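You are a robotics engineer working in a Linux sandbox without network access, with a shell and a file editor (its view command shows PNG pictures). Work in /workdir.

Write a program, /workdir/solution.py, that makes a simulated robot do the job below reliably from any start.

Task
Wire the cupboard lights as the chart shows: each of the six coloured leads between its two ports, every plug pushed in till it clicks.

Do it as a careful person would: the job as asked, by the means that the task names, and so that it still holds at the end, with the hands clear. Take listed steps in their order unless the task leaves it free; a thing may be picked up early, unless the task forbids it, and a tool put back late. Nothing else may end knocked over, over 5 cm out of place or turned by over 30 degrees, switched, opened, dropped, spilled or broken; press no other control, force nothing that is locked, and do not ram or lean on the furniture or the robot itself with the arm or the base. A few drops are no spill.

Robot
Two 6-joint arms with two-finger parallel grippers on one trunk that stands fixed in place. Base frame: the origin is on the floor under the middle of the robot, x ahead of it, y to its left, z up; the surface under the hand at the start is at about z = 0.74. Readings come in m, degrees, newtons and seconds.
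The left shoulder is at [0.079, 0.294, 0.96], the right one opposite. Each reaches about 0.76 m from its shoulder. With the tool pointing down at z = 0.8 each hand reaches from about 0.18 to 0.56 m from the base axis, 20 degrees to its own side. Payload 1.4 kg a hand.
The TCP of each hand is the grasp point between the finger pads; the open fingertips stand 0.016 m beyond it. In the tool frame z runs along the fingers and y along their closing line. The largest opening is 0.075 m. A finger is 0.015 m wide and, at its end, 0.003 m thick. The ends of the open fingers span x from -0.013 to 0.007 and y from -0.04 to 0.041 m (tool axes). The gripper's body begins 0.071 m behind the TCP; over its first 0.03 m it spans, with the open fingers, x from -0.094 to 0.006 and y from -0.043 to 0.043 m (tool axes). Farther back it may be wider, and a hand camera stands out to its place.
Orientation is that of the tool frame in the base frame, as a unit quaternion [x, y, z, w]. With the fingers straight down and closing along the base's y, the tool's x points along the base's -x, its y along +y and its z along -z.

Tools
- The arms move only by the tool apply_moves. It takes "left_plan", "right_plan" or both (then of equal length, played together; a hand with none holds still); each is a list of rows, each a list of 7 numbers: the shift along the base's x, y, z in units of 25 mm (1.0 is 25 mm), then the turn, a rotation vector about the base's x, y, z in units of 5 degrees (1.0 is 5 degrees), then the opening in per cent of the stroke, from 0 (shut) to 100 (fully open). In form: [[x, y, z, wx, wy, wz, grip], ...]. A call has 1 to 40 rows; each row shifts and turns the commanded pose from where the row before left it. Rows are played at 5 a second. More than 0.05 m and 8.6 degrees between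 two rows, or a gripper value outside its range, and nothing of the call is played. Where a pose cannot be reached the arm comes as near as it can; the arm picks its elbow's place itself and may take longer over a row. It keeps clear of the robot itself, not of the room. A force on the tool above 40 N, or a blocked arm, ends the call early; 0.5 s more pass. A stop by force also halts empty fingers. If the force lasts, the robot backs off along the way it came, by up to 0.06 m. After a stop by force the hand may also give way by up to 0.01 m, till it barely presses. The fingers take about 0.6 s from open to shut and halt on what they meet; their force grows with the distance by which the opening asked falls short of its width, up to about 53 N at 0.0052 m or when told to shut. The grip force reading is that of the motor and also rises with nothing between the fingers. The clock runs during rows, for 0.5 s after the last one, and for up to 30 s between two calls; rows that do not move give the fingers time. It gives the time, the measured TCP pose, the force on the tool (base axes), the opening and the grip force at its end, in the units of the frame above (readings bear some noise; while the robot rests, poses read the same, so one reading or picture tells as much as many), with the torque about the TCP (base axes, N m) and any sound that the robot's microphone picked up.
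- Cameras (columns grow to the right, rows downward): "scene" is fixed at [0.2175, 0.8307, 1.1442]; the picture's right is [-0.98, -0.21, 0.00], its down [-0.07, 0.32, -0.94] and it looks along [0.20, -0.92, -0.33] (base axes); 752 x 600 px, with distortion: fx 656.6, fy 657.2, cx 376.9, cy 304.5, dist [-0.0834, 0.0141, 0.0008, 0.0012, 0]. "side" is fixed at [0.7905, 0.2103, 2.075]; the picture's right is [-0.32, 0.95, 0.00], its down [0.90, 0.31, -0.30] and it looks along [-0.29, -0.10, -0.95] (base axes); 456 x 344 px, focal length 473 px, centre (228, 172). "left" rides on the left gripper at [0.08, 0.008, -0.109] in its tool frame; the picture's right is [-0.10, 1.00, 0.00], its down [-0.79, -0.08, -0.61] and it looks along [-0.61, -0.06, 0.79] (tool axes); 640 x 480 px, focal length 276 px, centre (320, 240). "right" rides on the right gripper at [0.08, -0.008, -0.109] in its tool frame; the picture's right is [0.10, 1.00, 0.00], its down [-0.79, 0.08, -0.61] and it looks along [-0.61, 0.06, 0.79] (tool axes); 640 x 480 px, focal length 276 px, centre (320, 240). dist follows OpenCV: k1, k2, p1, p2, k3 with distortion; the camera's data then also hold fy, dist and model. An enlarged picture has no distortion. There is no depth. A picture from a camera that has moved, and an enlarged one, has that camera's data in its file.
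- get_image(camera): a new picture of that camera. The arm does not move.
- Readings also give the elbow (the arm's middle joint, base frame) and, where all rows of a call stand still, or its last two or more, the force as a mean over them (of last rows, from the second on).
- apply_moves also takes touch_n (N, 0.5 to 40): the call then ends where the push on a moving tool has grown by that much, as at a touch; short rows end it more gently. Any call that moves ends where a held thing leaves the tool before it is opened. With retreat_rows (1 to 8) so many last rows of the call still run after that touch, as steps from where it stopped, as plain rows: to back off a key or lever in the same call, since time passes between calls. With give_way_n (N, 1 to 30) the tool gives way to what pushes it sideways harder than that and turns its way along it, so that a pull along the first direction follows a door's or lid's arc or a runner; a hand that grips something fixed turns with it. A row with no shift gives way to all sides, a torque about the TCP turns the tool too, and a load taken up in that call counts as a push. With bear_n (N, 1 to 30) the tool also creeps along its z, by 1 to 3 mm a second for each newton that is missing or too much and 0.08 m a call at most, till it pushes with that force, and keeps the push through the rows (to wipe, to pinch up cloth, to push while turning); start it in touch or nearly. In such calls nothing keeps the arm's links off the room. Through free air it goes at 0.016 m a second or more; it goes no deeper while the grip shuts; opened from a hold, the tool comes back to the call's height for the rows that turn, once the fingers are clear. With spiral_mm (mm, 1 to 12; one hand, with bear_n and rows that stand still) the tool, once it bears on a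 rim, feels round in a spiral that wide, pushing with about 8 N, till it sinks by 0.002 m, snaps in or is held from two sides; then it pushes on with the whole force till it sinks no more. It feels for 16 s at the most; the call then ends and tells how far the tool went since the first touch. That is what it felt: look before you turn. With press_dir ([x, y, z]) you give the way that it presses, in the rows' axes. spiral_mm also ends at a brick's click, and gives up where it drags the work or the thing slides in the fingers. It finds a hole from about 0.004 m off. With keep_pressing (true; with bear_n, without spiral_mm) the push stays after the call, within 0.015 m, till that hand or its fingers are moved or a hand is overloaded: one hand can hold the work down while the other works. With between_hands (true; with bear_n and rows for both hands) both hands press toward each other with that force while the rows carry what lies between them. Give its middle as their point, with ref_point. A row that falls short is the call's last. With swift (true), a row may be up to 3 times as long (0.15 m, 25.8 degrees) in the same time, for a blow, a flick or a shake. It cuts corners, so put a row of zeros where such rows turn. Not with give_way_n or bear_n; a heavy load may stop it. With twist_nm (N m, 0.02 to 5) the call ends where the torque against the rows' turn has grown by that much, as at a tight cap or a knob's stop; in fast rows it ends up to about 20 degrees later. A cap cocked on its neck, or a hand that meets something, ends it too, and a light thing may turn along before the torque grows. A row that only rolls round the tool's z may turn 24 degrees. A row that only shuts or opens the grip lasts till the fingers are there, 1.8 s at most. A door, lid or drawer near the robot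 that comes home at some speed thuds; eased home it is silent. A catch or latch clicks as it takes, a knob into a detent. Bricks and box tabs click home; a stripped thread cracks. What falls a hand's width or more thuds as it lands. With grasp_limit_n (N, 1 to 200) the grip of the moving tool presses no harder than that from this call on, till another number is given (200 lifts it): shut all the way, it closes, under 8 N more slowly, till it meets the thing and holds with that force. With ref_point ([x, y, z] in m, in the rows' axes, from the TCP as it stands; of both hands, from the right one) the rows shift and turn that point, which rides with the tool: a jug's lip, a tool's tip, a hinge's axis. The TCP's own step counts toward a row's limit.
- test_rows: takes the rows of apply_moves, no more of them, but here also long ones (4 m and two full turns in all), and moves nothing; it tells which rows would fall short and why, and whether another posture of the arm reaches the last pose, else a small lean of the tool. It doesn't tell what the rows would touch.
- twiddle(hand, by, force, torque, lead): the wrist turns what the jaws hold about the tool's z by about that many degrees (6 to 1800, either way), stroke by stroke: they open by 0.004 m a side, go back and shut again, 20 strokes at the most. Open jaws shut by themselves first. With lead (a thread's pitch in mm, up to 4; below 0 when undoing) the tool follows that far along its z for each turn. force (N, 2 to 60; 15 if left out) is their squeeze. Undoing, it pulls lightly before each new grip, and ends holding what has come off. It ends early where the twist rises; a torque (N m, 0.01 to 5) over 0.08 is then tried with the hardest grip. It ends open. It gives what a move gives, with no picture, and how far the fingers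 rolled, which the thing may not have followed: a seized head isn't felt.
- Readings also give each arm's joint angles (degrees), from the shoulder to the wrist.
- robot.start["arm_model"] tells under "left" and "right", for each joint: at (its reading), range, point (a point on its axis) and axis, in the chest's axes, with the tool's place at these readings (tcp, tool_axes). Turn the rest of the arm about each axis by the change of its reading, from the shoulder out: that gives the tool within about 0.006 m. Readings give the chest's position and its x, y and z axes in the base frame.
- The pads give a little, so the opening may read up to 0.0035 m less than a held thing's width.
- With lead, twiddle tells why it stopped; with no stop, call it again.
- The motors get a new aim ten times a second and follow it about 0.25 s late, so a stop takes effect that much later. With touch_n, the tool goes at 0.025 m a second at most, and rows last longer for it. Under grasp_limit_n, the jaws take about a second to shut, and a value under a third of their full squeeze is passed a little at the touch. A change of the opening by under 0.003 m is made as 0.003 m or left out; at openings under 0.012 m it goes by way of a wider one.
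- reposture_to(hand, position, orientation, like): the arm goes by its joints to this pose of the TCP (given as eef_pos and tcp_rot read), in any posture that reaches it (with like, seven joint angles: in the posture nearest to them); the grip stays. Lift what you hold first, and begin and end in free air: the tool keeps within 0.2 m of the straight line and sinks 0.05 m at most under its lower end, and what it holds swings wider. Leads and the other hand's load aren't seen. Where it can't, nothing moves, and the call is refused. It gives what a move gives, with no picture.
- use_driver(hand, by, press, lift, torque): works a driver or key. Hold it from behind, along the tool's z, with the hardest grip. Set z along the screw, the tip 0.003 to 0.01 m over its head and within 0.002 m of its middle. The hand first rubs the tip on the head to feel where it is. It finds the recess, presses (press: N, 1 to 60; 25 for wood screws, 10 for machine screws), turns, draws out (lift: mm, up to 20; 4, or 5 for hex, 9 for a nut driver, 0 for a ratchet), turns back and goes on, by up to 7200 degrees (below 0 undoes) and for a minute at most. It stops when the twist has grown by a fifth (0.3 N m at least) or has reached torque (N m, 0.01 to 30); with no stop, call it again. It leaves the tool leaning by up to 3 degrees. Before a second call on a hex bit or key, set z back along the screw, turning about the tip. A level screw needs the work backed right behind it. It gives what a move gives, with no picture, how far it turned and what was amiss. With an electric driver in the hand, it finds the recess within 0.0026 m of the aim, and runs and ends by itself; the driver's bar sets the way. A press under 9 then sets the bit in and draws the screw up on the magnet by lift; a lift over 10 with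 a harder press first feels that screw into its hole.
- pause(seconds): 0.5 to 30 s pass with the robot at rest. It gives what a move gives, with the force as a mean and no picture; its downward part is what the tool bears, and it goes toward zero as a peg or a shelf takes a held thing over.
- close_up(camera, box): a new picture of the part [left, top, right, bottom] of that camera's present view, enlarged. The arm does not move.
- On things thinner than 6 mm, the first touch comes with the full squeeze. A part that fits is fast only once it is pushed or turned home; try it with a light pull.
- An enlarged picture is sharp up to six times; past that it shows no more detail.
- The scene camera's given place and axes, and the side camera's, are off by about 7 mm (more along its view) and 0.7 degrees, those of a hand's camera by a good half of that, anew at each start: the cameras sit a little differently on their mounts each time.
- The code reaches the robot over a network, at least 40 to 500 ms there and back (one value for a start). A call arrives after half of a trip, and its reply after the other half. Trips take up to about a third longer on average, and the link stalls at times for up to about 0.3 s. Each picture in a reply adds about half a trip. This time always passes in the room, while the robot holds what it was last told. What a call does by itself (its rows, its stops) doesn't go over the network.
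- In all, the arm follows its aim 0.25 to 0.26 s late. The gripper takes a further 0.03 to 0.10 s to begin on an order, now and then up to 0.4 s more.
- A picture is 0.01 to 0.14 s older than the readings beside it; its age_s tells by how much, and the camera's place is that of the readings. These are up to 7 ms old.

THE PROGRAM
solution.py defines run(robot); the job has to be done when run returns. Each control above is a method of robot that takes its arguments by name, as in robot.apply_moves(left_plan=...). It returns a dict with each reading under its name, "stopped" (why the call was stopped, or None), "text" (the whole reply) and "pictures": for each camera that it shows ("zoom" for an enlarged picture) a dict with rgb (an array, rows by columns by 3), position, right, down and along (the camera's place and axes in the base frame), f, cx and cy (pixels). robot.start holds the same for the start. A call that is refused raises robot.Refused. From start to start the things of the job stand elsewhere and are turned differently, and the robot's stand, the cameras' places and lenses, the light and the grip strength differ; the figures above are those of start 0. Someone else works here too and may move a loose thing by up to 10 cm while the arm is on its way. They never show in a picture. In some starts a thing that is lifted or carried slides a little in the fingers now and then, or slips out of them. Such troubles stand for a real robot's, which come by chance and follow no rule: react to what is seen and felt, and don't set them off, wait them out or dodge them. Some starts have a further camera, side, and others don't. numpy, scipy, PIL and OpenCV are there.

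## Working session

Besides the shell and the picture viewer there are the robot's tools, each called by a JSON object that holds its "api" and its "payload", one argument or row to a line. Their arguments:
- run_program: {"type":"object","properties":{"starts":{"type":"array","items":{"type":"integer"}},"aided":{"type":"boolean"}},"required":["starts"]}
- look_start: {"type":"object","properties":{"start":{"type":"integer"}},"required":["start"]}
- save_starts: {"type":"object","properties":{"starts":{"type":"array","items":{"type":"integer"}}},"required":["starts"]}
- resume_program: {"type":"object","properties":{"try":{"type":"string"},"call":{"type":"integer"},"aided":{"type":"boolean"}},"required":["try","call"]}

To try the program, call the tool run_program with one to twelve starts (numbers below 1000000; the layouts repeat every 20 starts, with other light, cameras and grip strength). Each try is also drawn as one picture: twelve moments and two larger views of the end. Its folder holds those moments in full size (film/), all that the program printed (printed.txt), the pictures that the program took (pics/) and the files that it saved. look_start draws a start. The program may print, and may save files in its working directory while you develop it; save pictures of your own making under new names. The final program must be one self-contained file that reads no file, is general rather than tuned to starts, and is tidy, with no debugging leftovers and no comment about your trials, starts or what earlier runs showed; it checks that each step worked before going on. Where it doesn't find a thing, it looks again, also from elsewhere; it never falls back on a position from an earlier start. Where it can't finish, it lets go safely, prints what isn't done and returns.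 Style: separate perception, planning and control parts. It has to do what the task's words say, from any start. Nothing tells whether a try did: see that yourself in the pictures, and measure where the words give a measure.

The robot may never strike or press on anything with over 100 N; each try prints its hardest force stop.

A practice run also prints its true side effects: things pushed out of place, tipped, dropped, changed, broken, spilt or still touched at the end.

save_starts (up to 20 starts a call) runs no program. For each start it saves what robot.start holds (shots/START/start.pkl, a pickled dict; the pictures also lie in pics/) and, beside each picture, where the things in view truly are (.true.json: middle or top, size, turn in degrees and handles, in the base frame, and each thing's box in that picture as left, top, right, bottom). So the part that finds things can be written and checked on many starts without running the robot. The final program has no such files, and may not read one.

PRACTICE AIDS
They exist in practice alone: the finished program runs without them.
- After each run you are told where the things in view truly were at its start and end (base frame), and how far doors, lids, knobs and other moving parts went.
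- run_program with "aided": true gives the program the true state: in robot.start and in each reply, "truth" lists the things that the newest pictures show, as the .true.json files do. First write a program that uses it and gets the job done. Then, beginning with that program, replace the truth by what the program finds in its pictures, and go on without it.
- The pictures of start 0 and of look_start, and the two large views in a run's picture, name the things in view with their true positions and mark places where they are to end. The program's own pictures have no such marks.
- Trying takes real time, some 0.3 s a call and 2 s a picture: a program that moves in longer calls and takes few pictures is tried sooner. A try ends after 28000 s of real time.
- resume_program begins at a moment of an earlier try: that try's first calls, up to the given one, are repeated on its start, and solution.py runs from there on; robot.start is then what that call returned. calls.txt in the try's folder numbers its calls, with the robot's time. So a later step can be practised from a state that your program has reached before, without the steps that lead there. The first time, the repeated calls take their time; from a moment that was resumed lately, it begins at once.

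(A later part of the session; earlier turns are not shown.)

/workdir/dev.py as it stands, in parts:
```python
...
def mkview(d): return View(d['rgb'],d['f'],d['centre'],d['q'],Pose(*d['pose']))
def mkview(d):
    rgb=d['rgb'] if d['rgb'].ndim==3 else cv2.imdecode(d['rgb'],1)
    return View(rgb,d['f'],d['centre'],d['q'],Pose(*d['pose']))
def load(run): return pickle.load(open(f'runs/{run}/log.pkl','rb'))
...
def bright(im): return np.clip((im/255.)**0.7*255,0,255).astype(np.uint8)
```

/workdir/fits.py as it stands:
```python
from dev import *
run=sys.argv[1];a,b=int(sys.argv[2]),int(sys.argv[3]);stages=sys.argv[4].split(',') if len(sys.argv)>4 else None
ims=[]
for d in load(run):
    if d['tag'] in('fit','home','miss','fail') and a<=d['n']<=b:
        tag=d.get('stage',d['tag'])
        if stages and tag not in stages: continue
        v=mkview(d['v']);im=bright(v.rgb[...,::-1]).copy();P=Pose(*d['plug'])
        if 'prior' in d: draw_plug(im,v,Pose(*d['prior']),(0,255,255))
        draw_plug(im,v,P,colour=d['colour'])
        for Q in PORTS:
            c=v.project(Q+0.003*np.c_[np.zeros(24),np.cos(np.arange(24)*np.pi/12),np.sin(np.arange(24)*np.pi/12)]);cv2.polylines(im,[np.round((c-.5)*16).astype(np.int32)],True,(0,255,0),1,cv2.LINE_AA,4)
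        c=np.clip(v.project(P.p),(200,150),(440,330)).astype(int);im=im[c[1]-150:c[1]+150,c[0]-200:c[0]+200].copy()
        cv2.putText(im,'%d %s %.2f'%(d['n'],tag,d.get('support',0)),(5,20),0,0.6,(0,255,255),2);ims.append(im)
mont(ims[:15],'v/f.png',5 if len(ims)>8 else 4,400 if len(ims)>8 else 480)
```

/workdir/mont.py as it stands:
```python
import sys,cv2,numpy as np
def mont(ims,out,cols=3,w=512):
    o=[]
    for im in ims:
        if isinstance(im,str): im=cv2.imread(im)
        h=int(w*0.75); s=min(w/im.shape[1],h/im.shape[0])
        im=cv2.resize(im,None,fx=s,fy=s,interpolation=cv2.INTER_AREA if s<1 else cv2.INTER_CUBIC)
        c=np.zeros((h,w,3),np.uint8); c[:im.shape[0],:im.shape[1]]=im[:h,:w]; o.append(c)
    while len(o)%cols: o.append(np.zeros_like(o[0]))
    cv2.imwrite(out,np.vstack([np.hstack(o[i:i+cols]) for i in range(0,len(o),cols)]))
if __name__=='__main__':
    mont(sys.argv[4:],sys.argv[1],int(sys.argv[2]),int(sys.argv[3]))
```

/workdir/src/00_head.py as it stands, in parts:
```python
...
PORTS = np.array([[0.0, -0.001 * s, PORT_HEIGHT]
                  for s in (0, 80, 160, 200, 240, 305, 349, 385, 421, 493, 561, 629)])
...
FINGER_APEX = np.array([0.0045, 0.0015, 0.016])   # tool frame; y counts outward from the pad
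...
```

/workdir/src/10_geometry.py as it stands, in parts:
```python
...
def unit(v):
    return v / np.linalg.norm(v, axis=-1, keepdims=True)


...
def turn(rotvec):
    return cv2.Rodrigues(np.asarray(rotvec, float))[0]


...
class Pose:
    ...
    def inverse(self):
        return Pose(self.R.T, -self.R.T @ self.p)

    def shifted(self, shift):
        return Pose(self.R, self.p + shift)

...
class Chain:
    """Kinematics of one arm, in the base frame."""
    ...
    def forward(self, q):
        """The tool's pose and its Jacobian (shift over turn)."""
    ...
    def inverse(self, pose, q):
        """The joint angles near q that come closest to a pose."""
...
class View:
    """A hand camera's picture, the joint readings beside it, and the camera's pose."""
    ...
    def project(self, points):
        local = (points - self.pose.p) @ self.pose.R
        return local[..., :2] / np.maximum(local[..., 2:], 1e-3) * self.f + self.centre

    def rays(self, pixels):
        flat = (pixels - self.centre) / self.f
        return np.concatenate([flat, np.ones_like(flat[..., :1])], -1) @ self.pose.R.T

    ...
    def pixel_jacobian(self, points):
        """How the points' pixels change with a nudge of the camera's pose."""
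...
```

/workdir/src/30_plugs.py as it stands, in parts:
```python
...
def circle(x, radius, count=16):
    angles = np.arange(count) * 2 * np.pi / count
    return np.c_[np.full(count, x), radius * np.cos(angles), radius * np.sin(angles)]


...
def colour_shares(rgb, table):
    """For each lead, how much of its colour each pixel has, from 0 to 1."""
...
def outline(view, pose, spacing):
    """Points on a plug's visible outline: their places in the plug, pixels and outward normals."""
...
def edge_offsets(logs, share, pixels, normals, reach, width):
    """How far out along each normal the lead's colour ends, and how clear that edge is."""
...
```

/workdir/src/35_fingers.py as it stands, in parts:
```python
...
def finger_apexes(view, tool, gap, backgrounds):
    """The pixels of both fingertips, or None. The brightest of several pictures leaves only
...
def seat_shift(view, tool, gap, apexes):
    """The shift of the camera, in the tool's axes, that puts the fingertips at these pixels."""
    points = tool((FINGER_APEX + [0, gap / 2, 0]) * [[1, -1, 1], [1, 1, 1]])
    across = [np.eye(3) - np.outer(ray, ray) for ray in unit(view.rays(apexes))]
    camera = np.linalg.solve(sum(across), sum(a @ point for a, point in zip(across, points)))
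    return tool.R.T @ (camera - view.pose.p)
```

```bash
cd /workdir; cat > t_model.py <<'E'
from dev import *
from scipy.optimize import least_squares
def grav(ch,q):
    link,axes,points,links=Pose(np.eye(3),np.zeros(3)),[],[],[]
    for axis,point,angle in zip(ch.axes,ch.points,q-ch.home):
        axes.append(link.R@axis);points.append(link(point));r=turn(axis*angle);link=link@Pose(r,point-r@point)
    tool=link@ch.tool
    masses=[(1.5,(points[1]+points[2])/2,1),(1.0,(points[2]+points[3])/2,2),(0.45,points[4],3),(0.4,points[5],4),(0.7,tool([0,0,-.11]),5)]
    return np.array([sum(m*np.cross(p-points[j],[0,0,-9.81])@axes[j] for m,p,k in masses if k>=j) for j in range(6)])
def data(run,side):
    L=load(run);c=[d for d in L if d['tag']=='cal' and d['side']==side][0];ch=Chain(c['start'],side);seat=Pose(*c['seat'])
    S=[]
    for d in L:
        if d['tag']=='shot' and d['side']==side and len(d['px'])>=2:
            v=d['v'];S.append(dict(q=v['q'],ids=list(d['px']),flat=(np.array(list(d['px'].values()))-v['centre'])/v['f'],kind=d['kind'],lag=d['aim']-v['q'],g=grav(ch,v['q']),port=d.get('port')))
    return ch,seat,c['state'],S
SIG=dict(off=np.radians([1,2,2,3,3,3]),seat=np.r_[[.005]*3,np.radians([.5]*3)],board=np.array([.1,.1,.004,.3]),flex=np.radians([0,.2,.2,1,1,0])+1e-9,lag=np.ones(6)*.5,gain=np.ones(6)*.02,f=np.array([.02]),k1=np.array([.02]),py=np.ones(12)*.001,px=np.ones(12)*.001,pz=np.ones(12)*.001,sin=np.radians(np.ones(12)),base=np.r_[np.radians([1,1])],cc=np.array([.01,.01]))
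def fit(run,side,keys,show=False):
    ch,seat0,st,S=data(run,side);keys=['off','seat','board']+keys
    idx={};n=0
    for k in keys: idx[k]=slice(n,n+len(SIG[k]));n+=len(SIG[k])
    sig=np.concatenate([SIG[k] for k in keys]);x0=np.zeros(n);x0[idx['board']]=st[12:];x0[idx['board'].start+2]=.74
    def cam(x,s):
        g=lambda k:x[idx[k]] if k in idx else np.zeros(len(SIG[k]))
        q=s['q']+g('off')+g('flex')*s['g']+g('lag')*s['lag']+g('gain')*(s['q']-S[0]['q'])+g('sin')[:6]*np.sin(s['q'])+g('sin')[6:]*np.cos(s['q']);b=g('board')
        c=Pose(turn([*g('base'),b[3]]),b[:3]).inverse()@ch.forward(q)[0]@Pose(turn(g('seat')[3:])@seat0.R,seat0.p+g('seat')[:3])
        P=(PORTS+np.c_[g('px'),g('py'),g('pz')])[s['ids']];fl=s['flat']+g('cc');fl=fl*(1+g('f')+g('k1')*(fl**2).sum(1,keepdims=True))
        return View(None,1.,np.zeros(2),None,c),P,fl
    def r1(x,s): v,P,fl=cam(x,s);return (v.project(P)-fl).ravel()*276
    R=least_squares(lambda u:np.r_[np.concatenate([r1(x0+u*sig,s) for s in S])/.3,u],np.zeros(n),loss='soft_l1',f_scale=2,max_nfev=25);x=x0+R.x*sig
    r=np.concatenate([r1(x,s) for s in S])
    print(run,side,keys[3:],'rms %.2f med %.2f'%(r.std(),np.median(abs(r))),'seat',(x[idx['seat']][:3]*1e3).round(1),'board',x[idx['board']].round(4))
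    if show:
        for k in keys: print('   ',k,(np.degrees(x[idx[k]]) if k in('off','flex','sin','base') else x[idx[k]]*(1e3 if k[0]=='p' else 1)).round(3))
    if show>1:
        for s in S:
            v,P,fl=cam(x,s);J=v.pixel_jacobian(P)[:,:3]*276;rr=-r1(x,s);d=np.linalg.solve(J.T@J/.09+np.eye(3)/.005**2,J.T@rr/.09)
            print('     ',s['kind'],s['port'],len(s['ids']),(d*1e3).round(1),'rms %.2f -> %.2f'%(rr.std(),(rr-J@d).std()))
    return x,idx
if __name__=='__main__':
    for run,side in(('012_start0','left'),('012_start5','right'),('012_start6','right')):
        for keys in([],['flex'],['lag'],['gain'],['f','k1'],['px','py','pz']): fit(run,side,keys)
        fit(run,side,['flex','lag','gain','f','k1','px','py','pz'],1)
E
time python t_model.py
```

```text
012_start0 left [] rms 0.84 med 0.44 seat [ 2.6 -1.5 -9.9] board [ 0.546   0.3289  0.7227 -0.0055]
012_start0 left ['flex'] rms 0.74 med 0.33 seat [ 2.4 -0.6 -8.7] board [ 0.5455  0.3308  0.7308 -0.0056]
012_start0 left ['lag'] rms 0.73 med 0.34 seat [ 2.5 -0.  -8.6] board [ 0.5456  0.3309  0.7215 -0.0034]
012_start0 left ['gain'] rms 0.73 med 0.35 seat [  0.5  -0.3 -13.4] board [ 0.5447  0.3309  0.7318 -0.0063]
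012_start0 left ['f', 'k1'] rms 0.83 med 0.44 seat [  2.5  -1.2 -11. ] board [ 0.5462  0.329   0.7234 -0.0056]
012_start0 left ['px', 'py', 'pz'] rms 0.74 med 0.38 seat [  1.3  -0.6 -11.5] board [ 0.5501  0.3285  0.7289 -0.0083]
012_start0 left ['flex', 'lag', 'gain', 'f', 'k1', 'px', 'py', 'pz'] rms 0.57 med 0.21 seat [  3.4   0.2 -17.2] board [ 0.5495  0.3289  0.7353 -0.0145]
    off [-0.001  0.301 -0.634 -2.858 -1.136 -0.936]
    seat [ 0.003  0.    -0.017  0.008 -0.     0.   ]
    board [ 0.549  0.329  0.735 -0.014]
    flex [0.    0.085 0.127 0.095 0.563 0.   ]
    lag [-0.261 -0.019 -0.031 -0.08  -0.162 -0.077]
    gain [-0.003  0.005  0.012  0.013 -0.006  0.007]
    f [-0.019]
    k1 [-0.004]
    px [ 0.132 -0.105 -0.224 -0.268 -0.215 -0.453  0.221  0.637  1.701 -0.333 -0.219 -0.472]
    py [ 0.565  0.087 -0.352 -0.413 -0.439 -0.463 -0.448 -0.537 -0.922  0.203  1.157  2.62 ]
    pz [-1.027 -0.677 -0.334 -0.189 -0.045  0.191  0.097  0.076 -0.157  0.534  0.6    0.593]
012_start5 right [] rms 0.83 med 0.40 seat [-6.3  0.7  5.3] board [ 0.5002  0.1814  0.7344 -0.0019]
012_start5 right ['flex'] rms 0.77 med 0.31 seat [-7.8  0.4  2.5] board [ 0.4996  0.1813  0.7426 -0.0011]
012_start5 right ['lag'] rms 0.65 med 0.32 seat [-4.8  0.8  6.7] board [ 0.4996  0.1816  0.7313 -0.0016]
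012_start5 right ['gain'] rms 0.74 med 0.31 seat [-7.1  1.2  1.6] board [ 0.497   0.1802  0.7426 -0.004 ]
012_start5 right ['f', 'k1'] rms 0.83 med 0.39 seat [-6.2  0.6  4.9] board [ 0.5002  0.1814  0.7346 -0.0018]
012_start5 right ['px', 'py', 'pz'] rms 0.80 med 0.37 seat [-7.3  1.1  4.3] board [ 0.5012  0.1821  0.7338 -0.0034]
012_start5 right ['flex', 'lag', 'gain', 'f', 'k1', 'px', 'py', 'pz'] rms 0.55 med 0.20 seat [-5.2  0.5  4.1] board [ 0.4984  0.1811  0.7393 -0.004 ]
    off [ 0.001 -1.742  0.962 -2.393  0.103 -0.657]
    seat [-0.005  0.     0.004  0.004  0.004 -0.   ]
    board [ 0.498  0.181  0.739 -0.004]
    flex [-0.     0.201 -0.159  0.856 -1.916 -0.   ]
    lag [-0.225 -0.023 -0.005 -0.028  0.006 -0.047]
    gain [ 0.001 -0.014 -0.002  0.008 -0.014  0.005]
    f [-0.009]
    k1 [-0.002]
    px [ 0.292  2.043 -0.091 -0.424 -0.666 -0.521 -0.605 -0.517 -0.452  0.066  0.464  1.045]
    py [ 0.847  1.398 -0.508 -0.688 -0.796 -0.539 -0.304 -0.16  -0.027  0.231  0.349  0.397]
    pz [-0.795 -1.194 -0.208 -0.049  0.099  0.161  0.27   0.303  0.349  0.31   0.274  0.231]
012_start6 right [] rms 0.84 med 0.34 seat [ 1.3 -1.  -3.7] board [0.4881 0.2407 0.7306 0.0043]
012_start6 right ['flex'] rms 0.80 med 0.29 seat [ 2.  -1.5 -2.4] board [0.4877 0.2401 0.733  0.0049]
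012_start6 right ['lag'] rms 0.66 med 0.25 seat [ 1.8 -1.5 -3.4] board [0.4885 0.24   0.7289 0.0025]
012_start6 right ['gain'] rms 0.79 med 0.28 seat [ 1.3 -0.7 -6.7] board [0.485  0.2395 0.7362 0.003 ]
012_start6 right ['f', 'k1'] rms 0.84 med 0.34 seat [ 1.3 -1.  -3.7] board [0.4881 0.2408 0.7306 0.0043]
012_start6 right ['px', 'py', 'pz'] rms 0.81 med 0.33 seat [ 1.2 -1.2 -3.8] board [0.4889 0.2407 0.7305 0.003 ]
012_start6 right ['flex', 'lag', 'gain', 'f', 'k1', 'px', 'py', 'pz'] rms 0.61 med 0.23 seat [ 1.5 -1.6 -1.4] board [ 0.4875  0.2389  0.7311 -0.    ]
    off [ 0.001  0.221  0.546 -1.344 -1.438  0.128]
    seat [ 0.002 -0.002 -0.001  0.01   0.001  0.001]
    board [ 0.487  0.239  0.731 -0.   ]
    flex [ 0.    -0.001  0.063  0.076 -1.289  0.   ]
    lag [-0.25  -0.009 -0.021 -0.016  0.116  0.023]
    gain [-0.     0.005 -0.005 -0.007 -0.013 -0.001]
    f [-0.002]
    k1 [-0.001]
    px [ 0.441  0.065  0.619 -0.255 -0.489 -0.118 -0.533 -0.394 -0.029 -0.129  0.143  0.718]
    py [ 0.403  0.082 -0.369 -0.84  -0.934 -0.608 -0.303 -0.175  0.012  0.503  0.948  1.513]
    pz [-0.617 -0.425 -0.42  -0.077  0.108  0.06   0.19   0.178  0.115  0.214  0.174  0.087]
real	1m9.546s
user	1m37.922s
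sys	0m0.356s
```

```bash
cd /workdir; python - <<'E'
from t_model import *
fit('012_start0','left',['flex','lag'],2)
ch,seat,st,S=data('012_start0','left')
for s in S: print(s['kind'],np.degrees(s['lag']).round(2),s['g'].round(1))
E
```

```text
012_start0 left ['flex', 'lag'] rms 0.66 med 0.25 seat [ 1.6 -0.1 -9.8] board [ 0.5456  0.3312  0.7308 -0.0053]
    off [ 0.001  0.04   0.67  -3.56  -0.952 -0.778]
    seat [ 0.002 -0.    -0.01   0.002  0.003  0.   ]
    board [ 0.546  0.331  0.731 -0.005]
    flex [ 0.     0.071  0.038 -0.01   3.29   0.   ]
    lag [-0.294 -0.035 -0.041 -0.115 -0.106 -0.005]
      survey None 12 [ 1.   0.4 -0.4] rms 0.47 -> 0.19
      survey None 10 [ 0.2 -0.8 -0.1] rms 0.46 -> 0.20
      survey None 9 [ 1.1  0.8 -0.1] rms 0.41 -> 0.14
      survey None 8 [-0.4 -0.4 -0.2] rms 0.33 -> 0.25
      survey None 7 [0.1 0.1 0.1] rms 0.10 -> 0.09
      survey None 5 [-0.3 -0.2  0.2] rms 0.14 -> 0.08
      survey None 5 [-0.4 -1.8  0. ] rms 0.82 -> 0.10
      front 0 5 [-0.3 -0.4  0.3] rms 0.68 -> 0.33
      frontzoom 0 2 [-0.3 -0.4  0.7] rms 0.75 -> 0.09
      front 1 6 [0.1 1.6 0.2] rms 1.05 -> 0.16
      frontzoom 1 3 [-0.3  1.6  0.4] rms 1.05 -> 0.08
      front 2 8 [ 0.   0.1 -0. ] rms 0.17 -> 0.10
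      frontzoom 2 4 [-0.   0.1 -0.1] rms 0.13 -> 0.05
      front 3 9 [-0.3 -1.2 -0.1] rms 0.85 -> 0.16
      frontzoom 3 4 [-0.4 -1.  -0.1] rms 0.70 -> 0.05
      front 4 8 [0.  0.2 0.1] rms 0.09 -> 0.05
      frontzoom 4 5 [0.  0.1 0.1] rms 0.09 -> 0.05
      front 5 8 [ 0.3  0.3 -0. ] rms 0.28 -> 0.13
      frontzoom 5 4 [0.2 0.3 0. ] rms 0.19 -> 0.07
      front 6 8 [-0.6 -0.4 -0.2] rms 0.32 -> 0.06
      frontzoom 6 3 [-0.6 -0.4 -0.2] rms 0.16 -> 0.03
      front 7 7 [-0.2  0.2  0.1] rms 0.25 -> 0.14
      frontzoom 7 4 [-0.3  0.2  0.2] rms 0.16 -> 0.10
      hover None 7 [-0.   0.2  0. ] rms 0.15 -> 0.10
      hover None 6 [ 0.1 -0.5  0.2] rms 0.42 -> 0.05
      hover None 4 [-0.3 -0.9 -0.3] rms 0.39 -> 0.12
      hover None 6 [0.1 0.3 0. ] rms 0.25 -> 0.13
      hover None 6 [0.4 0.1 0.5] rms 0.41 -> 0.24
      hover None 4 [ 0.9  0.3 -0.3] rms 0.72 -> 0.08
      hover None 7 [-0.3 -0.8 -0.2] rms 0.28 -> 0.10
      hover None 4 [ 0.1 -0.  -0.2] rms 0.18 -> 0.14
      hover None 5 [ 0.2  1.3 -0.2] rms 0.81 -> 0.10
      hover None 9 [ 0.5  0.2 -0.1] rms 0.58 -> 0.48
      hover None 9 [-0.1 -0.7 -0.1] rms 0.37 -> 0.07
      hover None 4 [ 0.2  0.5 -0.1] rms 0.31 -> 0.06
      hover None 4 [ 0.  -0.3  0.1] rms 0.33 -> 0.16
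      hover None 3 [ 0.1  0.3 -0.1] rms 0.22 -> 0.05
survey [-0.12  0.59  0.8  -1.14  0.64  0.04] [ 0.   6.   5.1  0.9 -0.  -0. ]
survey [-0.23  0.7  -0.62 -0.97  0.52 -0.44] [ 0.   6.7  5.   0.9 -0.1  0. ]
survey [-0.01  0.46 -0.3  -0.07  0.15 -0.22] [ 0.   9.1  5.3  0.9 -0.1  0. ]
survey [-0.26  1.03 -1.08  0.68  0.23  0.27] [ 0.   9.8  5.2  0.7 -0.1  0. ]
survey [ 0.03  0.25  0.3  -0.22 -0.47 -0.1 ] [ 0.   8.5  4.9  0.6 -0.   0. ]
survey [ 0.36  0.62 -0.41 -0.04 -0.39 -0.16] [ 0.   9.4  5.2  0.2 -0.   0. ]
survey [-0.16 -0.65  1.15 -1.05  0.36  0.62] [ 0.   5.5  4.8  0.6 -0.   0. ]
front [-0.02 -0.   -0.05 -0.28  0.09 -0.04] [0.  8.9 4.3 0.8 0.  0. ]
frontzoom [-0.02 -0.   -0.05 -0.28  0.09 -0.04] [0.  8.9 4.3 0.8 0.  0. ]
front [-0.23 -0.29  0.25  0.16 -0.29 -0.16] [ 0.   9.   4.3  0.8 -0.   0. ]
frontzoom [-0.23 -0.29  0.25  0.16 -0.29 -0.16] [ 0.   9.   4.3  0.8 -0.   0. ]
front [-0.05 -0.12  0.16 -0.43  0.02 -0.09] [ 0.   9.5  4.5  0.7 -0.   0. ]
frontzoom [-0.05 -0.13  0.18 -0.42  0.03 -0.08] [ 0.   9.5  4.5  0.7 -0.   0. ]
front [ 0.03  0.21  0.15 -0.43  0.06 -0.18] [ 0.   9.9  4.6  0.7 -0.   0. ]
frontzoom [ 0.01  0.22  0.15 -0.42  0.02 -0.19] [ 0.   9.9  4.6  0.7 -0.   0. ]
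front [-0.11 -0.14  0.33 -0.21 -0.1  -0.05] [ 0.  10.4  4.8  0.7 -0.   0. ]
frontzoom [-0.11 -0.14  0.33 -0.21 -0.1  -0.05] [ 0.  10.4  4.8  0.7 -0.   0. ]
front [-0.06  0.06  0.18 -0.38 -0.21 -0.04] [ 0.  11.3  5.   0.7 -0.   0. ]
frontzoom [-0.06  0.06  0.18 -0.38 -0.21 -0.04] [ 0.  11.3  5.   0.7 -0.   0. ]
front [ 0.03 -0.   -0.15  0.18  0.   -0.06] [ 0.  12.   5.2  0.7 -0.   0. ]
frontzoom [ 0.03 -0.   -0.15  0.18  0.   -0.06] [ 0.  12.   5.2  0.7 -0.   0. ]
front [-0.07 -0.24  0.   -0.31 -0.19 -0.13] [ 0.  12.7  5.4  0.6 -0.   0. ]
frontzoom [-0.07 -0.24  0.   -0.31 -0.19 -0.13] [ 0.  12.7  5.4  0.6 -0.   0. ]
hover [ 0.09  1.22  0.54 -0.87  0.32  0.46] [ 0.  10.6  4.8  0.3 -0.1  0. ]
hover [-0.08  0.88  0.23 -0.56 -0.43 -0.26] [ 0.   8.1  4.2  0.6 -0.1  0. ]
hover [ 0.08  0.39  0.64 -0.65 -0.63 -0.16] [ 0.   5.1  3.6  0.7 -0.   0. ]
hover [ 0.12  1.33  0.41 -0.49  0.39  0.44] [ 0.  11.7  5.1  0.4 -0.1  0. ]
hover [-0.04  1.18  0.06 -0.86  0.38  0.28] [ 0.  11.6  4.9  0.1 -0.1  0. ]
hover [-0.14  0.7   0.73 -0.8  -0.57 -0.42] [ 0.   7.7  4.2  0.8 -0.   0. ]
hover [-0.03  1.23  0.21 -0.45  0.46  0.26] [ 0.  11.6  5.1  0.4 -0.1  0. ]
hover [-0.26  0.9   0.65 -0.76 -0.7  -0.62] [0.  7.3 4.1 0.8 0.  0. ]
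hover [-0.    0.51  0.68 -1.03  0.35  0.24] [ 0.   6.4  3.8  0.5 -0.   0. ]
hover [-0.04  1.02  0.45 -0.58 -0.77 -0.51] [ 0.  11.4  5.2  0.7 -0.   0. ]
hover [-0.38  0.81  0.36 -0.55 -0.62 -0.27] [ 0.   9.4  4.6  0.7 -0.   0. ]
hover [-0.58  0.91  0.31 -1.11  0.23 -0.23] [ 0.   5.9  3.7  0.4 -0.1  0. ]
hover [-0.19  0.97  0.58 -0.93 -0.51 -0.18] [ 0.   7.6  4.2  0.8 -0.   0. ]
hover [-0.41  0.8   0.76 -1.15 -0.69 -0.49] [ 0.   5.5  3.7  0.7  0.  -0. ]
```

```bash
cd /workdir; python - <<'E'
from dev import *
ims=[]
for run,side in(('012_start0','left'),('012_start5','right')):
  for d in load(run):
    if d['tag']=='fing' and d['side']==side:
        v=mkview(d['z']);im=bright(v.rgb[...,::-1]).copy();T=Pose(*d['tool'])
        for s in(-1,1):
            p=v.project(T((FINGER_APEX+[0,d['gap']/2,0])*[1,s,1]));cv2.circle(im,tuple(int(a) for a in p),3,(0,0,255),-1)
        cv2.putText(im,'%.1f'%(d['gap']*1e3),(5,30),0,1,(0,255,255),2);ims.append(im)
mont(ims,'v/m.png',4,480)
E
```

```text
(no output)
```

View /workdir/v/m.png

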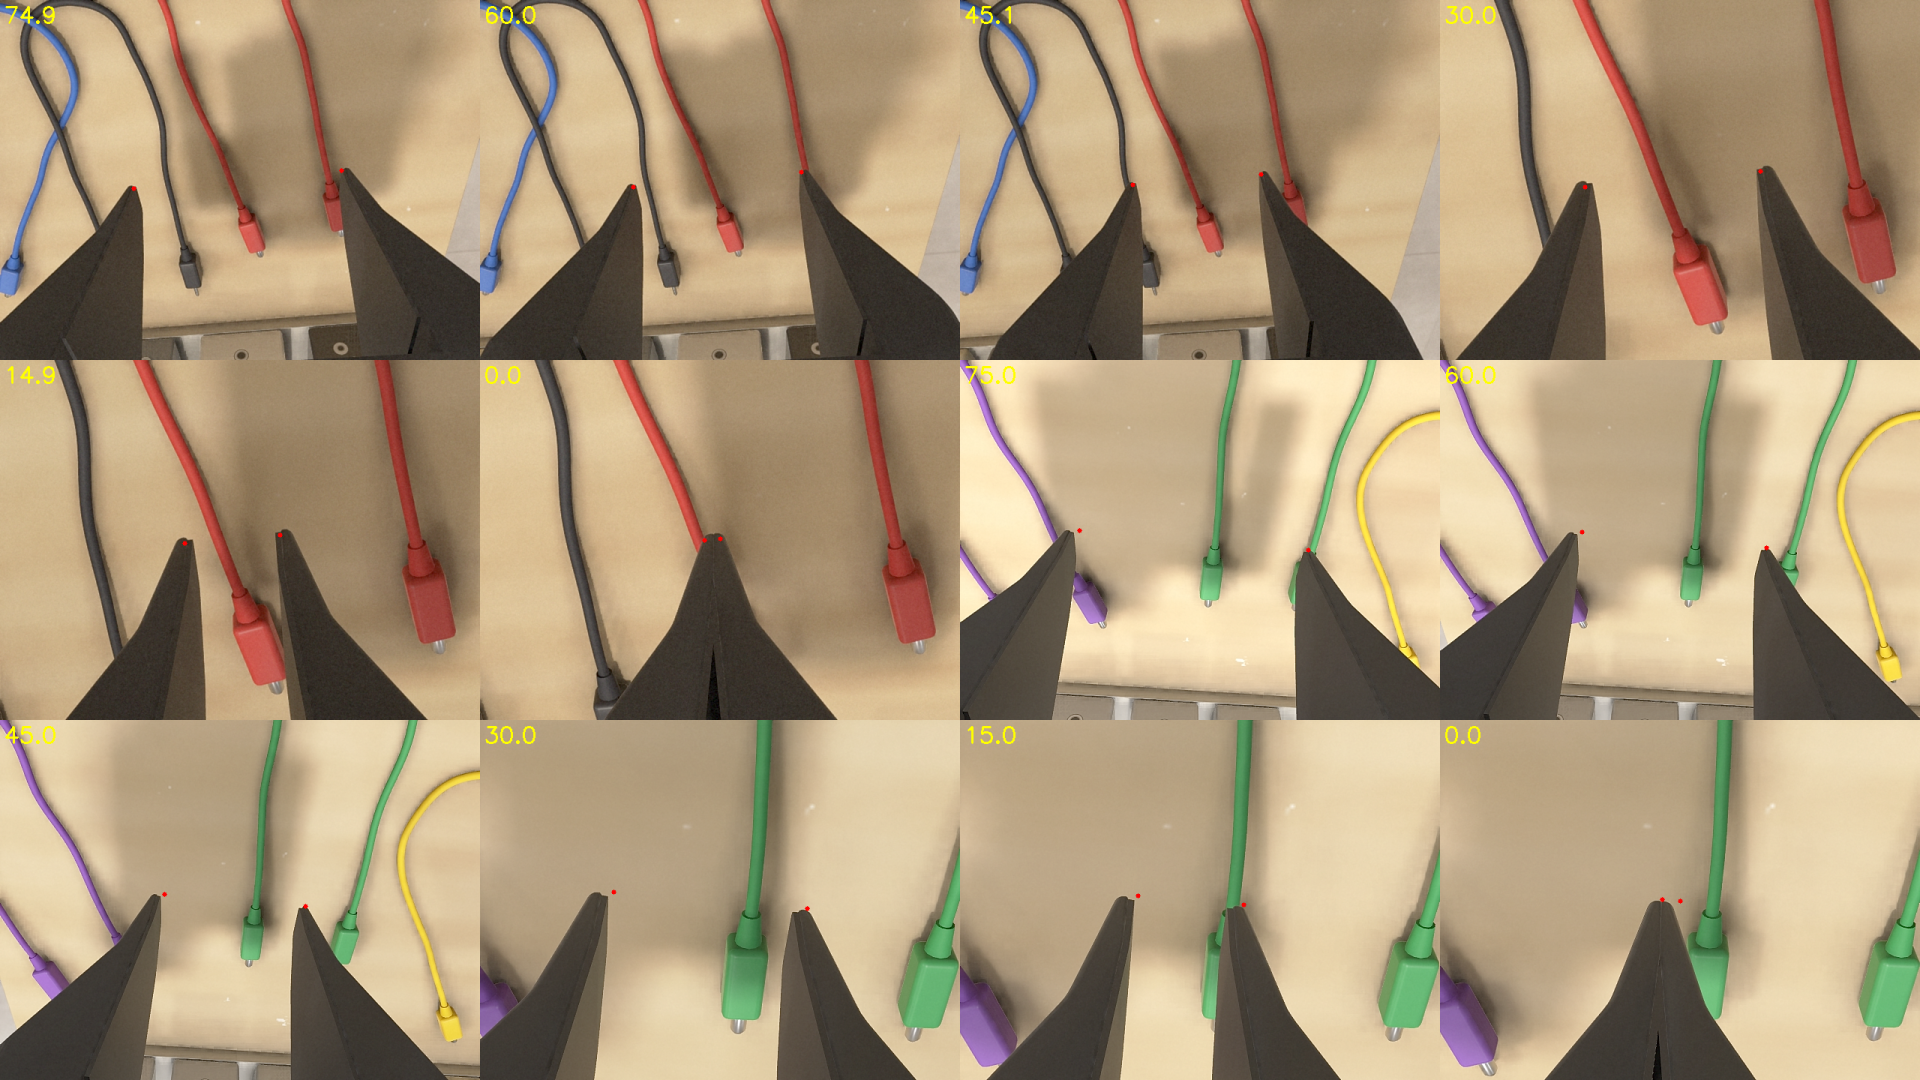

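```bash
cd /workdir; python - <<'E'
from dev import *
for run in('012_start0','012_start5','012_start6'):
 L=load(run)
 for side in('left','right'):
  G=[];c=[d for d in L if d['tag']=='cal' and d['side']==side][0];seat=Pose(*c['seat'])
  for d in L:
    if d['tag']=='fing' and d['side']==side and d['gap']>.01:
        v=mkview(d['z']);v.pose=seat.shifted(c['state'][6:9]);T=Pose(np.eye(3),np.zeros(3))
        a=finger_apexes(v,T,d['gap'],[v.rgb])
        if a is None: continue
        r=v.rays(a);r/=np.linalg.norm(r[:,[0,2]],axis=1)[:,None]
        G.append([d['gap'],r[1,1]-r[0,1],(r[1,1]+r[0,1])/2,np.degrees(np.arctan2(r[:,0],r[:,2])).mean(),np.diff(np.degrees(np.arctan2(r[:,0],r[:,2])))[0],*(seat_shift(v,T,d['gap'],a)+c['state'][6:9])*1e3])
  G=np.array(G);k=np.polyfit(G[:,1],G[:,0],1)
  print(run,side,'dist %.1f off %.2f'%(k[0]*1e3,k[1]*1e3),'res',((np.polyval(k,G[:,1])-G[:,0])*1e3).round(2),'nominal',np.linalg.norm((seat.p-FINGER_APEX)[[0,2]]).round(4),'ring',(c['state'][6:9]*1e3).round(1));print(G.round(3)[:,[0,3,4,5,6,7]])
E
```

```text
012_start0 left dist 61.8 off 7.45 res [-0.] nominal 0.1467 ring [ 1.8 -0.8 -9.6]
[[  0.015 -29.98    0.     -2.149   0.524  -3.341]]
012_start0 right dist 159.6 off -2.37 res [ 3.91 -7.88  0.13  2.14  1.71] nominal 0.1462 ring [  3.5  -1.1 -11.2]
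[[  0.075 -30.285  -0.145   1.311  -1.011  -7.345]
 [  0.06  -29.158  -2.398  12.618  -9.101 -33.788]
 [  0.045 -29.413  -1.89    2.308  -2.614 -13.861]
 [  0.03  -30.249  -0.073   0.966  -0.975  -6.946]
 [  0.015 -30.285   0.     -0.003  -0.893  -5.096]]
012_start5 left dist 116.2 off 4.05 res [ 2.9  -6.43  3.53] nominal 0.1461 ring [ 2.   2.  -7.1]
[[  0.075 -29.532  -2.168 -14.664   5.581  19.038]
 [  0.06  -30.616   0.      0.364   0.606  -1.814]
 [  0.03  -27.855  -5.521 -21.91    0.057  25.08 ]]
012_start5 right dist 102.0 off 2.31 res [-3.95  5.44 -2.53  1.05] nominal 0.1464 ring [-5.1  0.7  6.3]
[[  0.06  -29.851   1.655 -16.435  -1.185  21.876]
 [  0.045 -29.892   1.573 -25.252  -2.687  37.385]
 [  0.03  -30.679   0.     -7.511   1.613  10.208]
 [  0.015 -30.679   0.     -7.565   1.737  10.298]]
012_start6 left dist 148.6 off -3.51 res [0. 0.] nominal 0.1467 ring [ 3.3  5.5 -5.2]
[[  0.06  -31.566  -0.075   0.768   5.959  -0.327]
 [  0.045 -31.566  -0.075   0.573   5.897  -0.009]]
012_start6 right dist 147.1 off -3.36 res [-0.03  0.09 -0.1   0.03] nominal 0.1461 ring [ 1.2 -3.6 -3.9]
[[  0.06  -30.699  -0.076  -1.078  -3.128  -0.88 ]
 [  0.045 -30.699  -0.076  -1.393  -3.053  -0.35 ]
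 [  0.03  -30.661   0.     -1.365  -3.042  -0.588]
 [  0.015 -30.699  -0.076  -2.298  -2.956   1.175]]<stdin>:13: RankWarning: Polyfit may be poorly conditioned
```

```bash
cd /workdir; cat > t_back.py <<'E'
from t_model import *
for run,side in(('012_start0','left'),('012_start5','right'),('012_start6','right')):
    L=load(run);ch,seat0,st,S=data(run,side);x,idx=fit(run,side,['flex'])
    k=0;last=None;rows=[]
    for d in L:
        if d['tag']=='call' and d['side']==side: last=d
        if d['tag']=='shot' and d['side']==side and len(d['px'])>=2:
            s=S[k];k+=1
            if d['kind']=='frontzoom' or len(d['px'])<4: continue
            g=lambda k:x[idx[k]]
            def cam(dq):
                b=g('board');return Pose(turn([0,0,b[3]]),b[:3]).inverse()@ch.forward(s['q']+g('off')+g('flex')*s['g']+dq)[0]@Pose(turn(g('seat')[3:])@seat0.R,seat0.p+g('seat')[:3])
            r=least_squares(lambda u:np.r_[(View(None,1.,np.zeros(2),None,cam(np.radians(u))).project(PORTS[s['ids']])-s['flat']).ravel()*276/.12,u/np.array([.2,.05,.05,.1,.2,.2])],np.zeros(6)).x
            A=np.degrees(last['aims']);dd=np.diff(A,axis=0)
            # signed travel since the last reversal
            tr=[]
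            for j in range(6):
                t=0
                for a in dd[::-1,j]:
                    if t*a<0: break
                    t+=a
                tr.append(t)
            print(d['kind'][:5],'res',r[[0,4,5]].round(2),'lag',np.degrees(s['lag'])[[0,4,5]].round(2),'travel',np.array(tr)[[0,4,5]].round(1))
E
python t_back.py | head -70
```

```text
012_start0 left ['flex'] rms 0.74 med 0.33 seat [ 2.4 -0.6 -8.7] board [ 0.5455  0.3308  0.7308 -0.0056]
surve res [0.1  0.19 0.09] lag [-0.12  0.64  0.04] travel [53.9 24.  47.1]
surve res [0.21 0.2  0.02] lag [-0.23  0.52 -0.44] travel [0. 0. 0.]
surve res [-0.05  0.22  0.05] lag [-0.01  0.15 -0.22] travel [ 7.8 -0.1 -0.1]
surve res [0.16 0.14 0.  ] lag [-0.26  0.23  0.27] travel [-6.3  4.6 12.9]
surve res [0.02 0.12 0.02] lag [ 0.03 -0.47 -0.1 ] travel [-22.4 -20.7 -28.4]
surve res [-0.09  0.05  0.04] lag [ 0.36 -0.39 -0.16] travel [  8.9  -5.  -10.3]
surve res [0.28 0.01 0.05] lag [-0.16  0.36  0.62] travel [-2.6  2.1  4.3]
front res [ 0.09  0.04 -0.19] lag [-0.02  0.09 -0.04] travel [0.2 0.3 0.3]
front res [-0.11  0.05 -0.09] lag [-0.23 -0.29 -0.16] travel [0.2 0.3 0.3]
front res [-0.    0.02 -0.02] lag [-0.05  0.02 -0.09] travel [0.2 0.3 0.3]
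front res [0.15 0.11 0.09] lag [ 0.03  0.06 -0.18] travel [0.2 0.3 0.3]
front res [0.01 0.02 0.04] lag [-0.11 -0.1  -0.05] travel [0.2 0.3 0.3]
front res [-0.    0.09  0.11] lag [-0.06 -0.21 -0.04] travel [0.2 0.3 0.3]
front res [ 0.05 -0.01  0.14] lag [ 0.03  0.   -0.06] travel [0.2 0.3 0.3]
front res [-0.01 -0.08  0.1 ] lag [-0.07 -0.19 -0.13] travel [0.2 0.3 0.3]
hover res [-0.03 -0.02  0.14] lag [0.09 0.32 0.46] travel [ 0. -0.  0.]
hover res [0.09 0.14 0.06] lag [-0.08 -0.43 -0.26] travel [0. 0. 0.]
hover res [ 0.02  0.08 -0.13] lag [ 0.08 -0.63 -0.16] travel [-0. -0. -0.]
hover res [-0.03  0.    0.18] lag [0.12 0.39 0.44] travel [36.2 18.7 49.3]
hover res [ 0.02 -0.06  0.2 ] lag [-0.04  0.38  0.28] travel [12.   1.4 20.6]
hover res [-0.01  0.14 -0.05] lag [-0.14 -0.57 -0.42] travel [ 0.  0. -0.]
hover res [ 0.08 -0.04  0.11] lag [-0.03  0.46  0.26] travel [59.6 36.  72.3]
hover res [ 0.12  0.16 -0.05] lag [-0.26 -0.7  -0.62] travel [ -0.  -0. -89.]
hover res [-0.06  0.12  0.09] lag [-0.    0.35  0.24] travel [0. 0. 0.]
hover res [-0.02  0.1   0.22] lag [-0.04 -0.77 -0.51] travel [14.8  0.   0. ]
hover res [0.16 0.07 0.05] lag [-0.38 -0.62 -0.27] travel [0. 0. 0.]
hover res [0.13 0.09 0.03] lag [-0.58  0.23 -0.23] travel [-2.9 -0.  -0. ]
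hover res [ 0.06  0.06 -0.15] lag [-0.19 -0.51 -0.18] travel [0. 0. 0.]
012_start5 right ['flex'] rms 0.77 med 0.31 seat [-7.8  0.4  2.5] board [ 0.4996  0.1813  0.7426 -0.0011]
surve res [-0.03  0.06 -0.04] lag [0.61 0.86 0.53] travel [21.4 22.3 14.5]
surve res [ 0.04 -0.09 -0.12] lag [-0.56 -0.55 -0.66] travel [-16.6  -9.4 -14.3]
surve res [-0.18 -0.06 -0.22] lag [0.04 0.22 0.29] travel [14.2  4.4  5.5]
surve res [ 0.03 -0.23 -0.21] lag [-0.26  0.44  0.47] travel [-9.4  3.8  9.4]
surve res [ 0.03 -0.05 -0.05] lag [-0.05 -0.46 -0.37] travel [0. 0. 0.]
surve res [-0.2   0.07  0.03] lag [ 0.17 -0.11 -0.54] travel [11.7 -0.3 -8.9]
surve res [ 0.02 -0.01 -0.06] lag [-0.76 -0.76 -0.93] travel [-10.6  -5.   -1.5]
front res [0.04 0.12 0.11] lag [ 0.09 -0.06  0.06] travel [0.2 0.3 0.3]
front res [-0.05  0.05  0.06] lag [ 0.06 -0.11 -0.01] travel [0.2 0.3 0.3]
front res [-0.05 -0.03 -0.01] lag [-0.04 -0.05 -0.02] travel [0.2 0.3 0.3]
front res [-0.09 -0.08 -0.05] lag [0.09 0.09 0.01] travel [0.2 0.3 0.3]
front res [-0.04 -0.11 -0.02] lag [-0.23 -0.18 -0.28] travel [0.2 0.3 0.3]
front res [-0.   -0.05 -0.03] lag [-0.08 -0.3  -0.26] travel [0.2 0.3 0.3]
front res [-0.   -0.07 -0.01] lag [ 0.01  0.02 -0.12] travel [0.2 0.3 0.3]
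front res [ 0.06 -0.12 -0.08] lag [ 0.12  0.05 -0.07] travel [0.2 0.3 0.3]
front res [-0.04 -0.06 -0.06] lag [-0.1   0.06 -0.09] travel [0.2 0.3 0.3]
hover res [-0.24 -0.19 -0.14] lag [0.08 0.28 0.07] travel [49.9 12.  18.9]
hover res [0.12 0.01 0.01] lag [-0.23 -0.62 -0.5 ] travel [0. 0. 0.]
hover res [0.14 0.14 0.13] lag [-0.38 -0.79 -0.79] travel [0. 0. 0.]
hover res [-0.02 -0.01  0.17] lag [0.14 0.38 0.31] travel [-0. -0. -0.]
hover res [-0.24 -0.12 -0.15] lag [0.08 0.4  0.19] travel [60.  25.6 44.8]
hover res [0.22 0.15 0.05] lag [-0.21 -0.22 -0.41] travel [-12.6 -24.  -42.8]
hover res [-0.04 -0.08 -0.24] lag [-0.43 -0.84 -0.78] travel [0. 0. 0.]
hover res [ 0.12 -0.03 -0.03] lag [-0.33  0.32  0.28] travel [-0.  16.5 -0. ]
hover res [-0.06  0.09 -0.02] lag [0.06 0.4  0.07] travel [43.9  1.5  2.2]
hover res [-0.05  0.06  0.  ] lag [0.23 0.42 0.32] travel [0. 0. 0.]
hover res [ 0.03 -0.02 -0.07] lag [-0.34 -0.47 -0.59] travel [-0. -0. -0.]
hover res [-0.17 -0.1  -0.02] lag [-0.02  0.3   0.16] travel [-0. -0. -0.]
hover res [-0.01 -0.03 -0.13] lag [-0.3  -0.69 -0.63] travel [0. 0. 0.]
012_start6 right ['flex'] rms 0.80 med 0.29 seat [ 2.  -1.5 -2.4] board [0.4877 0.2401 0.733  0.0049]
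surve res [-0.    0.13  0.07] lag [0.1  0.39 0.09] travel [22.3 22.4 15.2]
surve res [0.24 0.1  0.08] lag [-0.48 -0.59 -0.35] travel [-4.3 -1.6 -4.7]
surve res [-0.12  0.04 -0.05] lag [-0.15  0.14 -0.09] travel [10.9  2.5  2.8]
surve res [ 0.17 -0.09 -0.01] lag [-0.63  0.44  0.03] travel [-8.6  3.5 10.8]
surve res [0.14 0.09 0.06] lag [-0.37 -0.65 -0.45] travel [0. 0. 0.]
surve res [-0.13  0.15  0.09] lag [ 0.21 -0.45 -0.17] travel [11.6 -2.1 -8.3]
surve res [0.21 0.16 0.01] lag [-0.76 -0.82 -0.1 ] travel [-6.8 -1.4  1.2]
front res [0.02 0.09 0.04] lag [-0.02 -0.06  0.09] travel [0.2 0.3 0.3]
front res [-0.06  0.06  0.02] lag [-0.09 -0.14  0.05] travel [0.2 0.3 0.3]
front res [-0.03  0.02  0.03] lag [0.04 0.11 0.15] travel [0.2 0.3 0.3]
```

```bash
cd /workdir; python fits.py 011_start0 0 600 front
```

```text
(no output)
```

View /workdir/v/f.png

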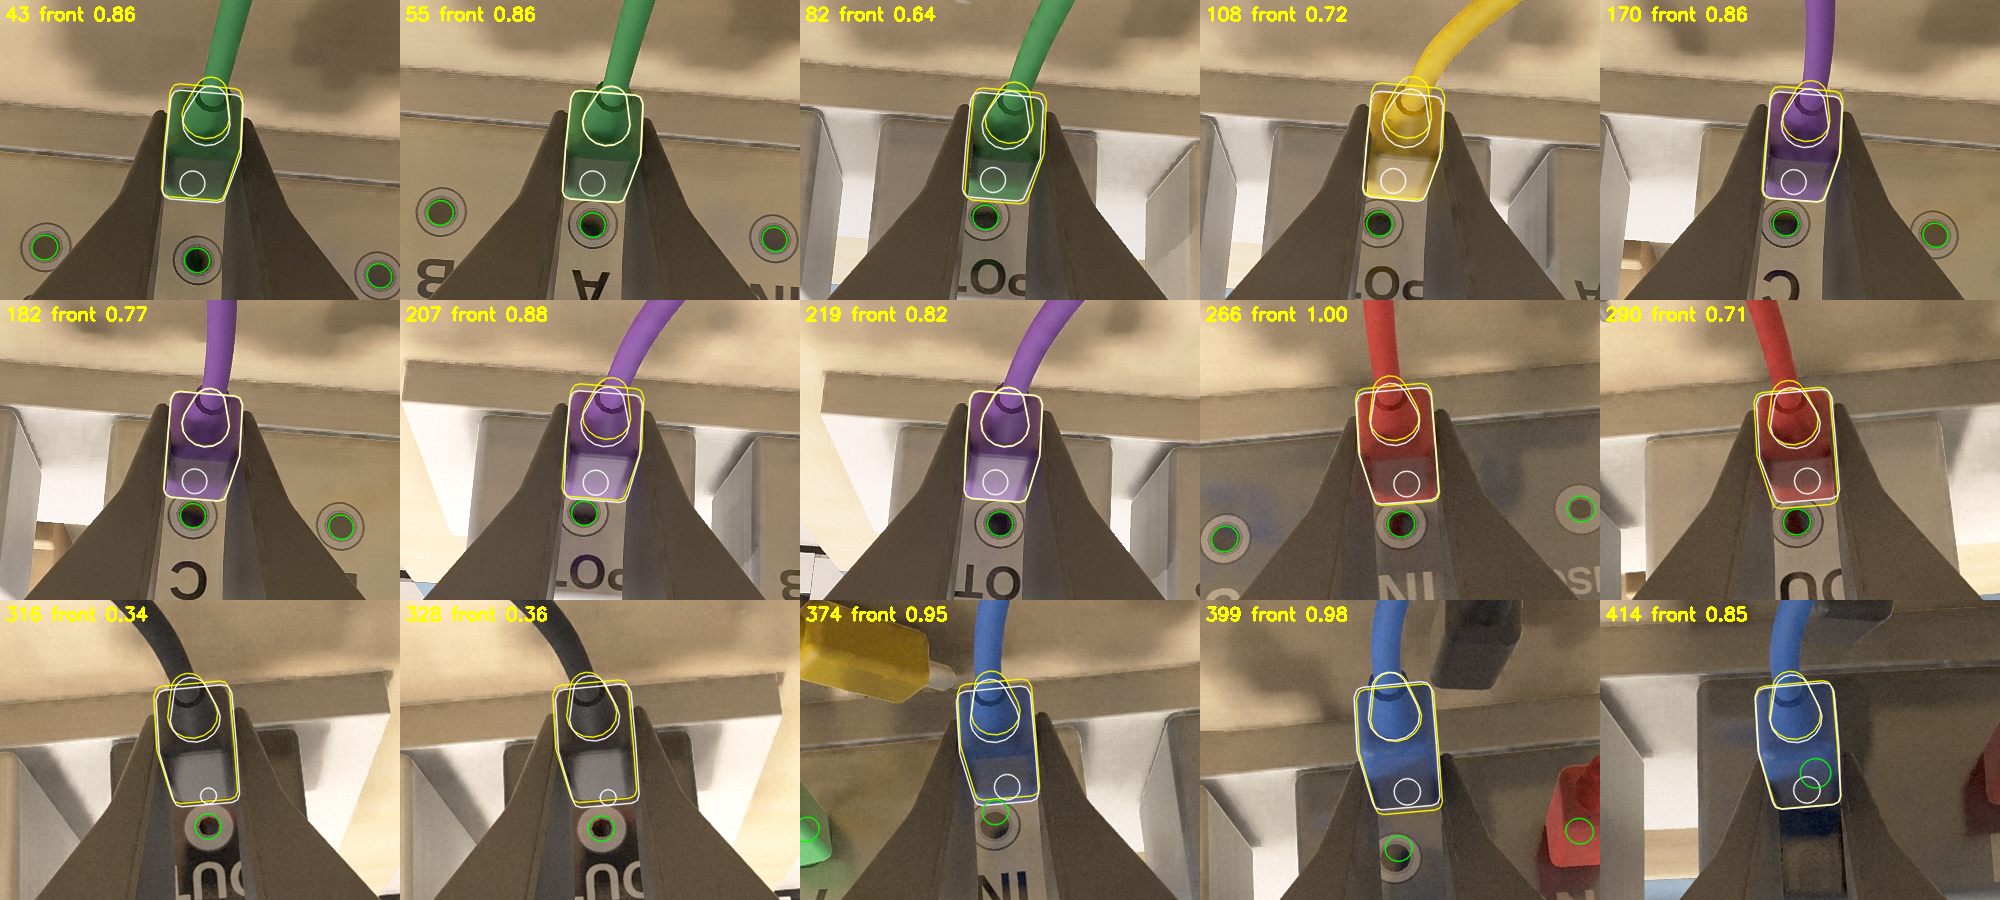

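```bash
cd /workdir; cat > t_dims.py <<'E'
from dev import *
import dev
from scipy.optimize import least_squares
D=[]
for run in('011_start0','011_start3'):
    for d in load(run):
        if d['tag']=='fit' and d['colour'] not in('black',) and d['support']>.75:
            v=mkview(d['v']);D.append((v,colour_shares(v.rgb,d['table'])[d['colour']],Pose(*d['plug']),d['stage'],d['colour']))
print(len(D),sum(d[3]=='hover' for d in D))
# edge pixels once
E=[]
for v,sh,P,st,c in D:
    sc=v.f/np.linalg.norm(P.p-v.pose.p);pl,px,n=outline(v,P,0.0007*sc)
    off,cl=edge_offsets(np.log(v.rgb.astype(np.float32)+8),sh,px,n,0.0015*sc,max(1.5,.0005*sc))
    k=cl>.5;E.append((px[k]+off[k,None]*n[k],n[k],pl[k][:,0]>=-0.0140001,sc,pl[k]))
def dense_box(size,r):
    g=np.linspace(0,1,5);d=unit(np.array([a for a in itertools.product(g,repeat=3) if max(a)==1]));c=np.array(size)/2-r+r*d
    return np.vstack([c*s for s in itertools.product((-1,1),repeat=3)])
def res(x):
    L,W,r,SL,r0,r1,grow=x[:7];B=dense_box((L,W,W),r);S=np.vstack([circle(-L/2,r0,32),circle(-L/2-SL,r1,32)]);out=[]
    for i,((v,sh,P,st,c),(px,n,_,sc,pl)) in enumerate(zip(D,E)):
        u=x[7+6*i:13+6*i];Q=P@Pose(turn(u[3:]/20),u[:3]*1e-3)
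        isb=np.abs(pl[:,1:]).max(1)>0.0043
        sb=(v.project(Q(B*1e-3))@n.T).max(0);ss=(v.project(Q(S*1e-3))@n.T).max(0)
        out+= [(np.where(isb,sb,ss)+grow-(px*n).sum(1))/sc*1e3/.2,u/(np.array([3,3,.7,.1,.1,2]) if st=='hover' else np.array([2,1,2,.3,.4,.3]))]
    return np.concatenate(out+[[(W-13)/.01]])
x0=np.r_[28,13,1.6,10,4.2,2.6,0,np.zeros(6*len(D))]
import scipy.sparse as sp
rows=[len(e[0])+6 for e in E];Sp=sp.hstack([np.ones((sum(rows)+1,7)),sp.vstack([sp.block_diag([np.ones((r,6)) for r in rows]),np.zeros((1,6*len(D)))])])
R=least_squares(res,x0,jac_sparsity=Sp,loss='cauchy',f_scale=1.5,max_nfev=40,diff_step=None)
print(R.x[:7],np.median(abs(res(x0))),np.median(abs(R.fun)))
U=R.x[7:].reshape(-1,6)
for st in('hover','front'): print(st,U[[d[3]==st for d in D]].mean(0))
E
time python t_dims.py
```

```text
41 15
[28.9723 12.9817  2.5954  9.8357  4.0466  2.9845 -0.6979] 0.7935704147721389 0.5327001898601815
hover [ 0.2497 -0.0415  0.2042 -0.0356  0.0848 -0.0469]
front [-0.0537  0.018   0.0199 -0.0686 -0.2552  0.0065]
real	0m3.511s
user	0m3.556s
sys	0m0.148s
```

```bash
cd /workdir; sed -i 's|\[\[(W-13)/.01\]\]|[[(W-13)/1+grow/.001]]|' t_dims.py; python t_dims.py; sed -i 's|\[\[(W-13)/1+grow/.001\]\]|[[np.hypot((L-28)/.01,grow/.001)]]|' t_dims.py; python t_dims.py
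```

```text
41 15
[29.119  13.101   2.6354  9.9209  4.5624  2.9754 -1.0094] 0.7935704147721389 0.5284724828780746
hover [ 0.2427 -0.0335  0.2107 -0.0121  0.0756 -0.0186]
front [-0.0358  0.0229  0.0234  0.0338 -0.2302  0.0097]
41 15
[28.9724 13.04    2.5646  9.9726  4.5662  2.9574 -0.9222] 0.7935704147721389 0.519029003419248
hover [ 0.2478 -0.034   0.2334 -0.0141  0.0673 -0.0195]
front [-0.0464  0.0217  0.0241  0.0282 -0.2612 -0.0029]
```

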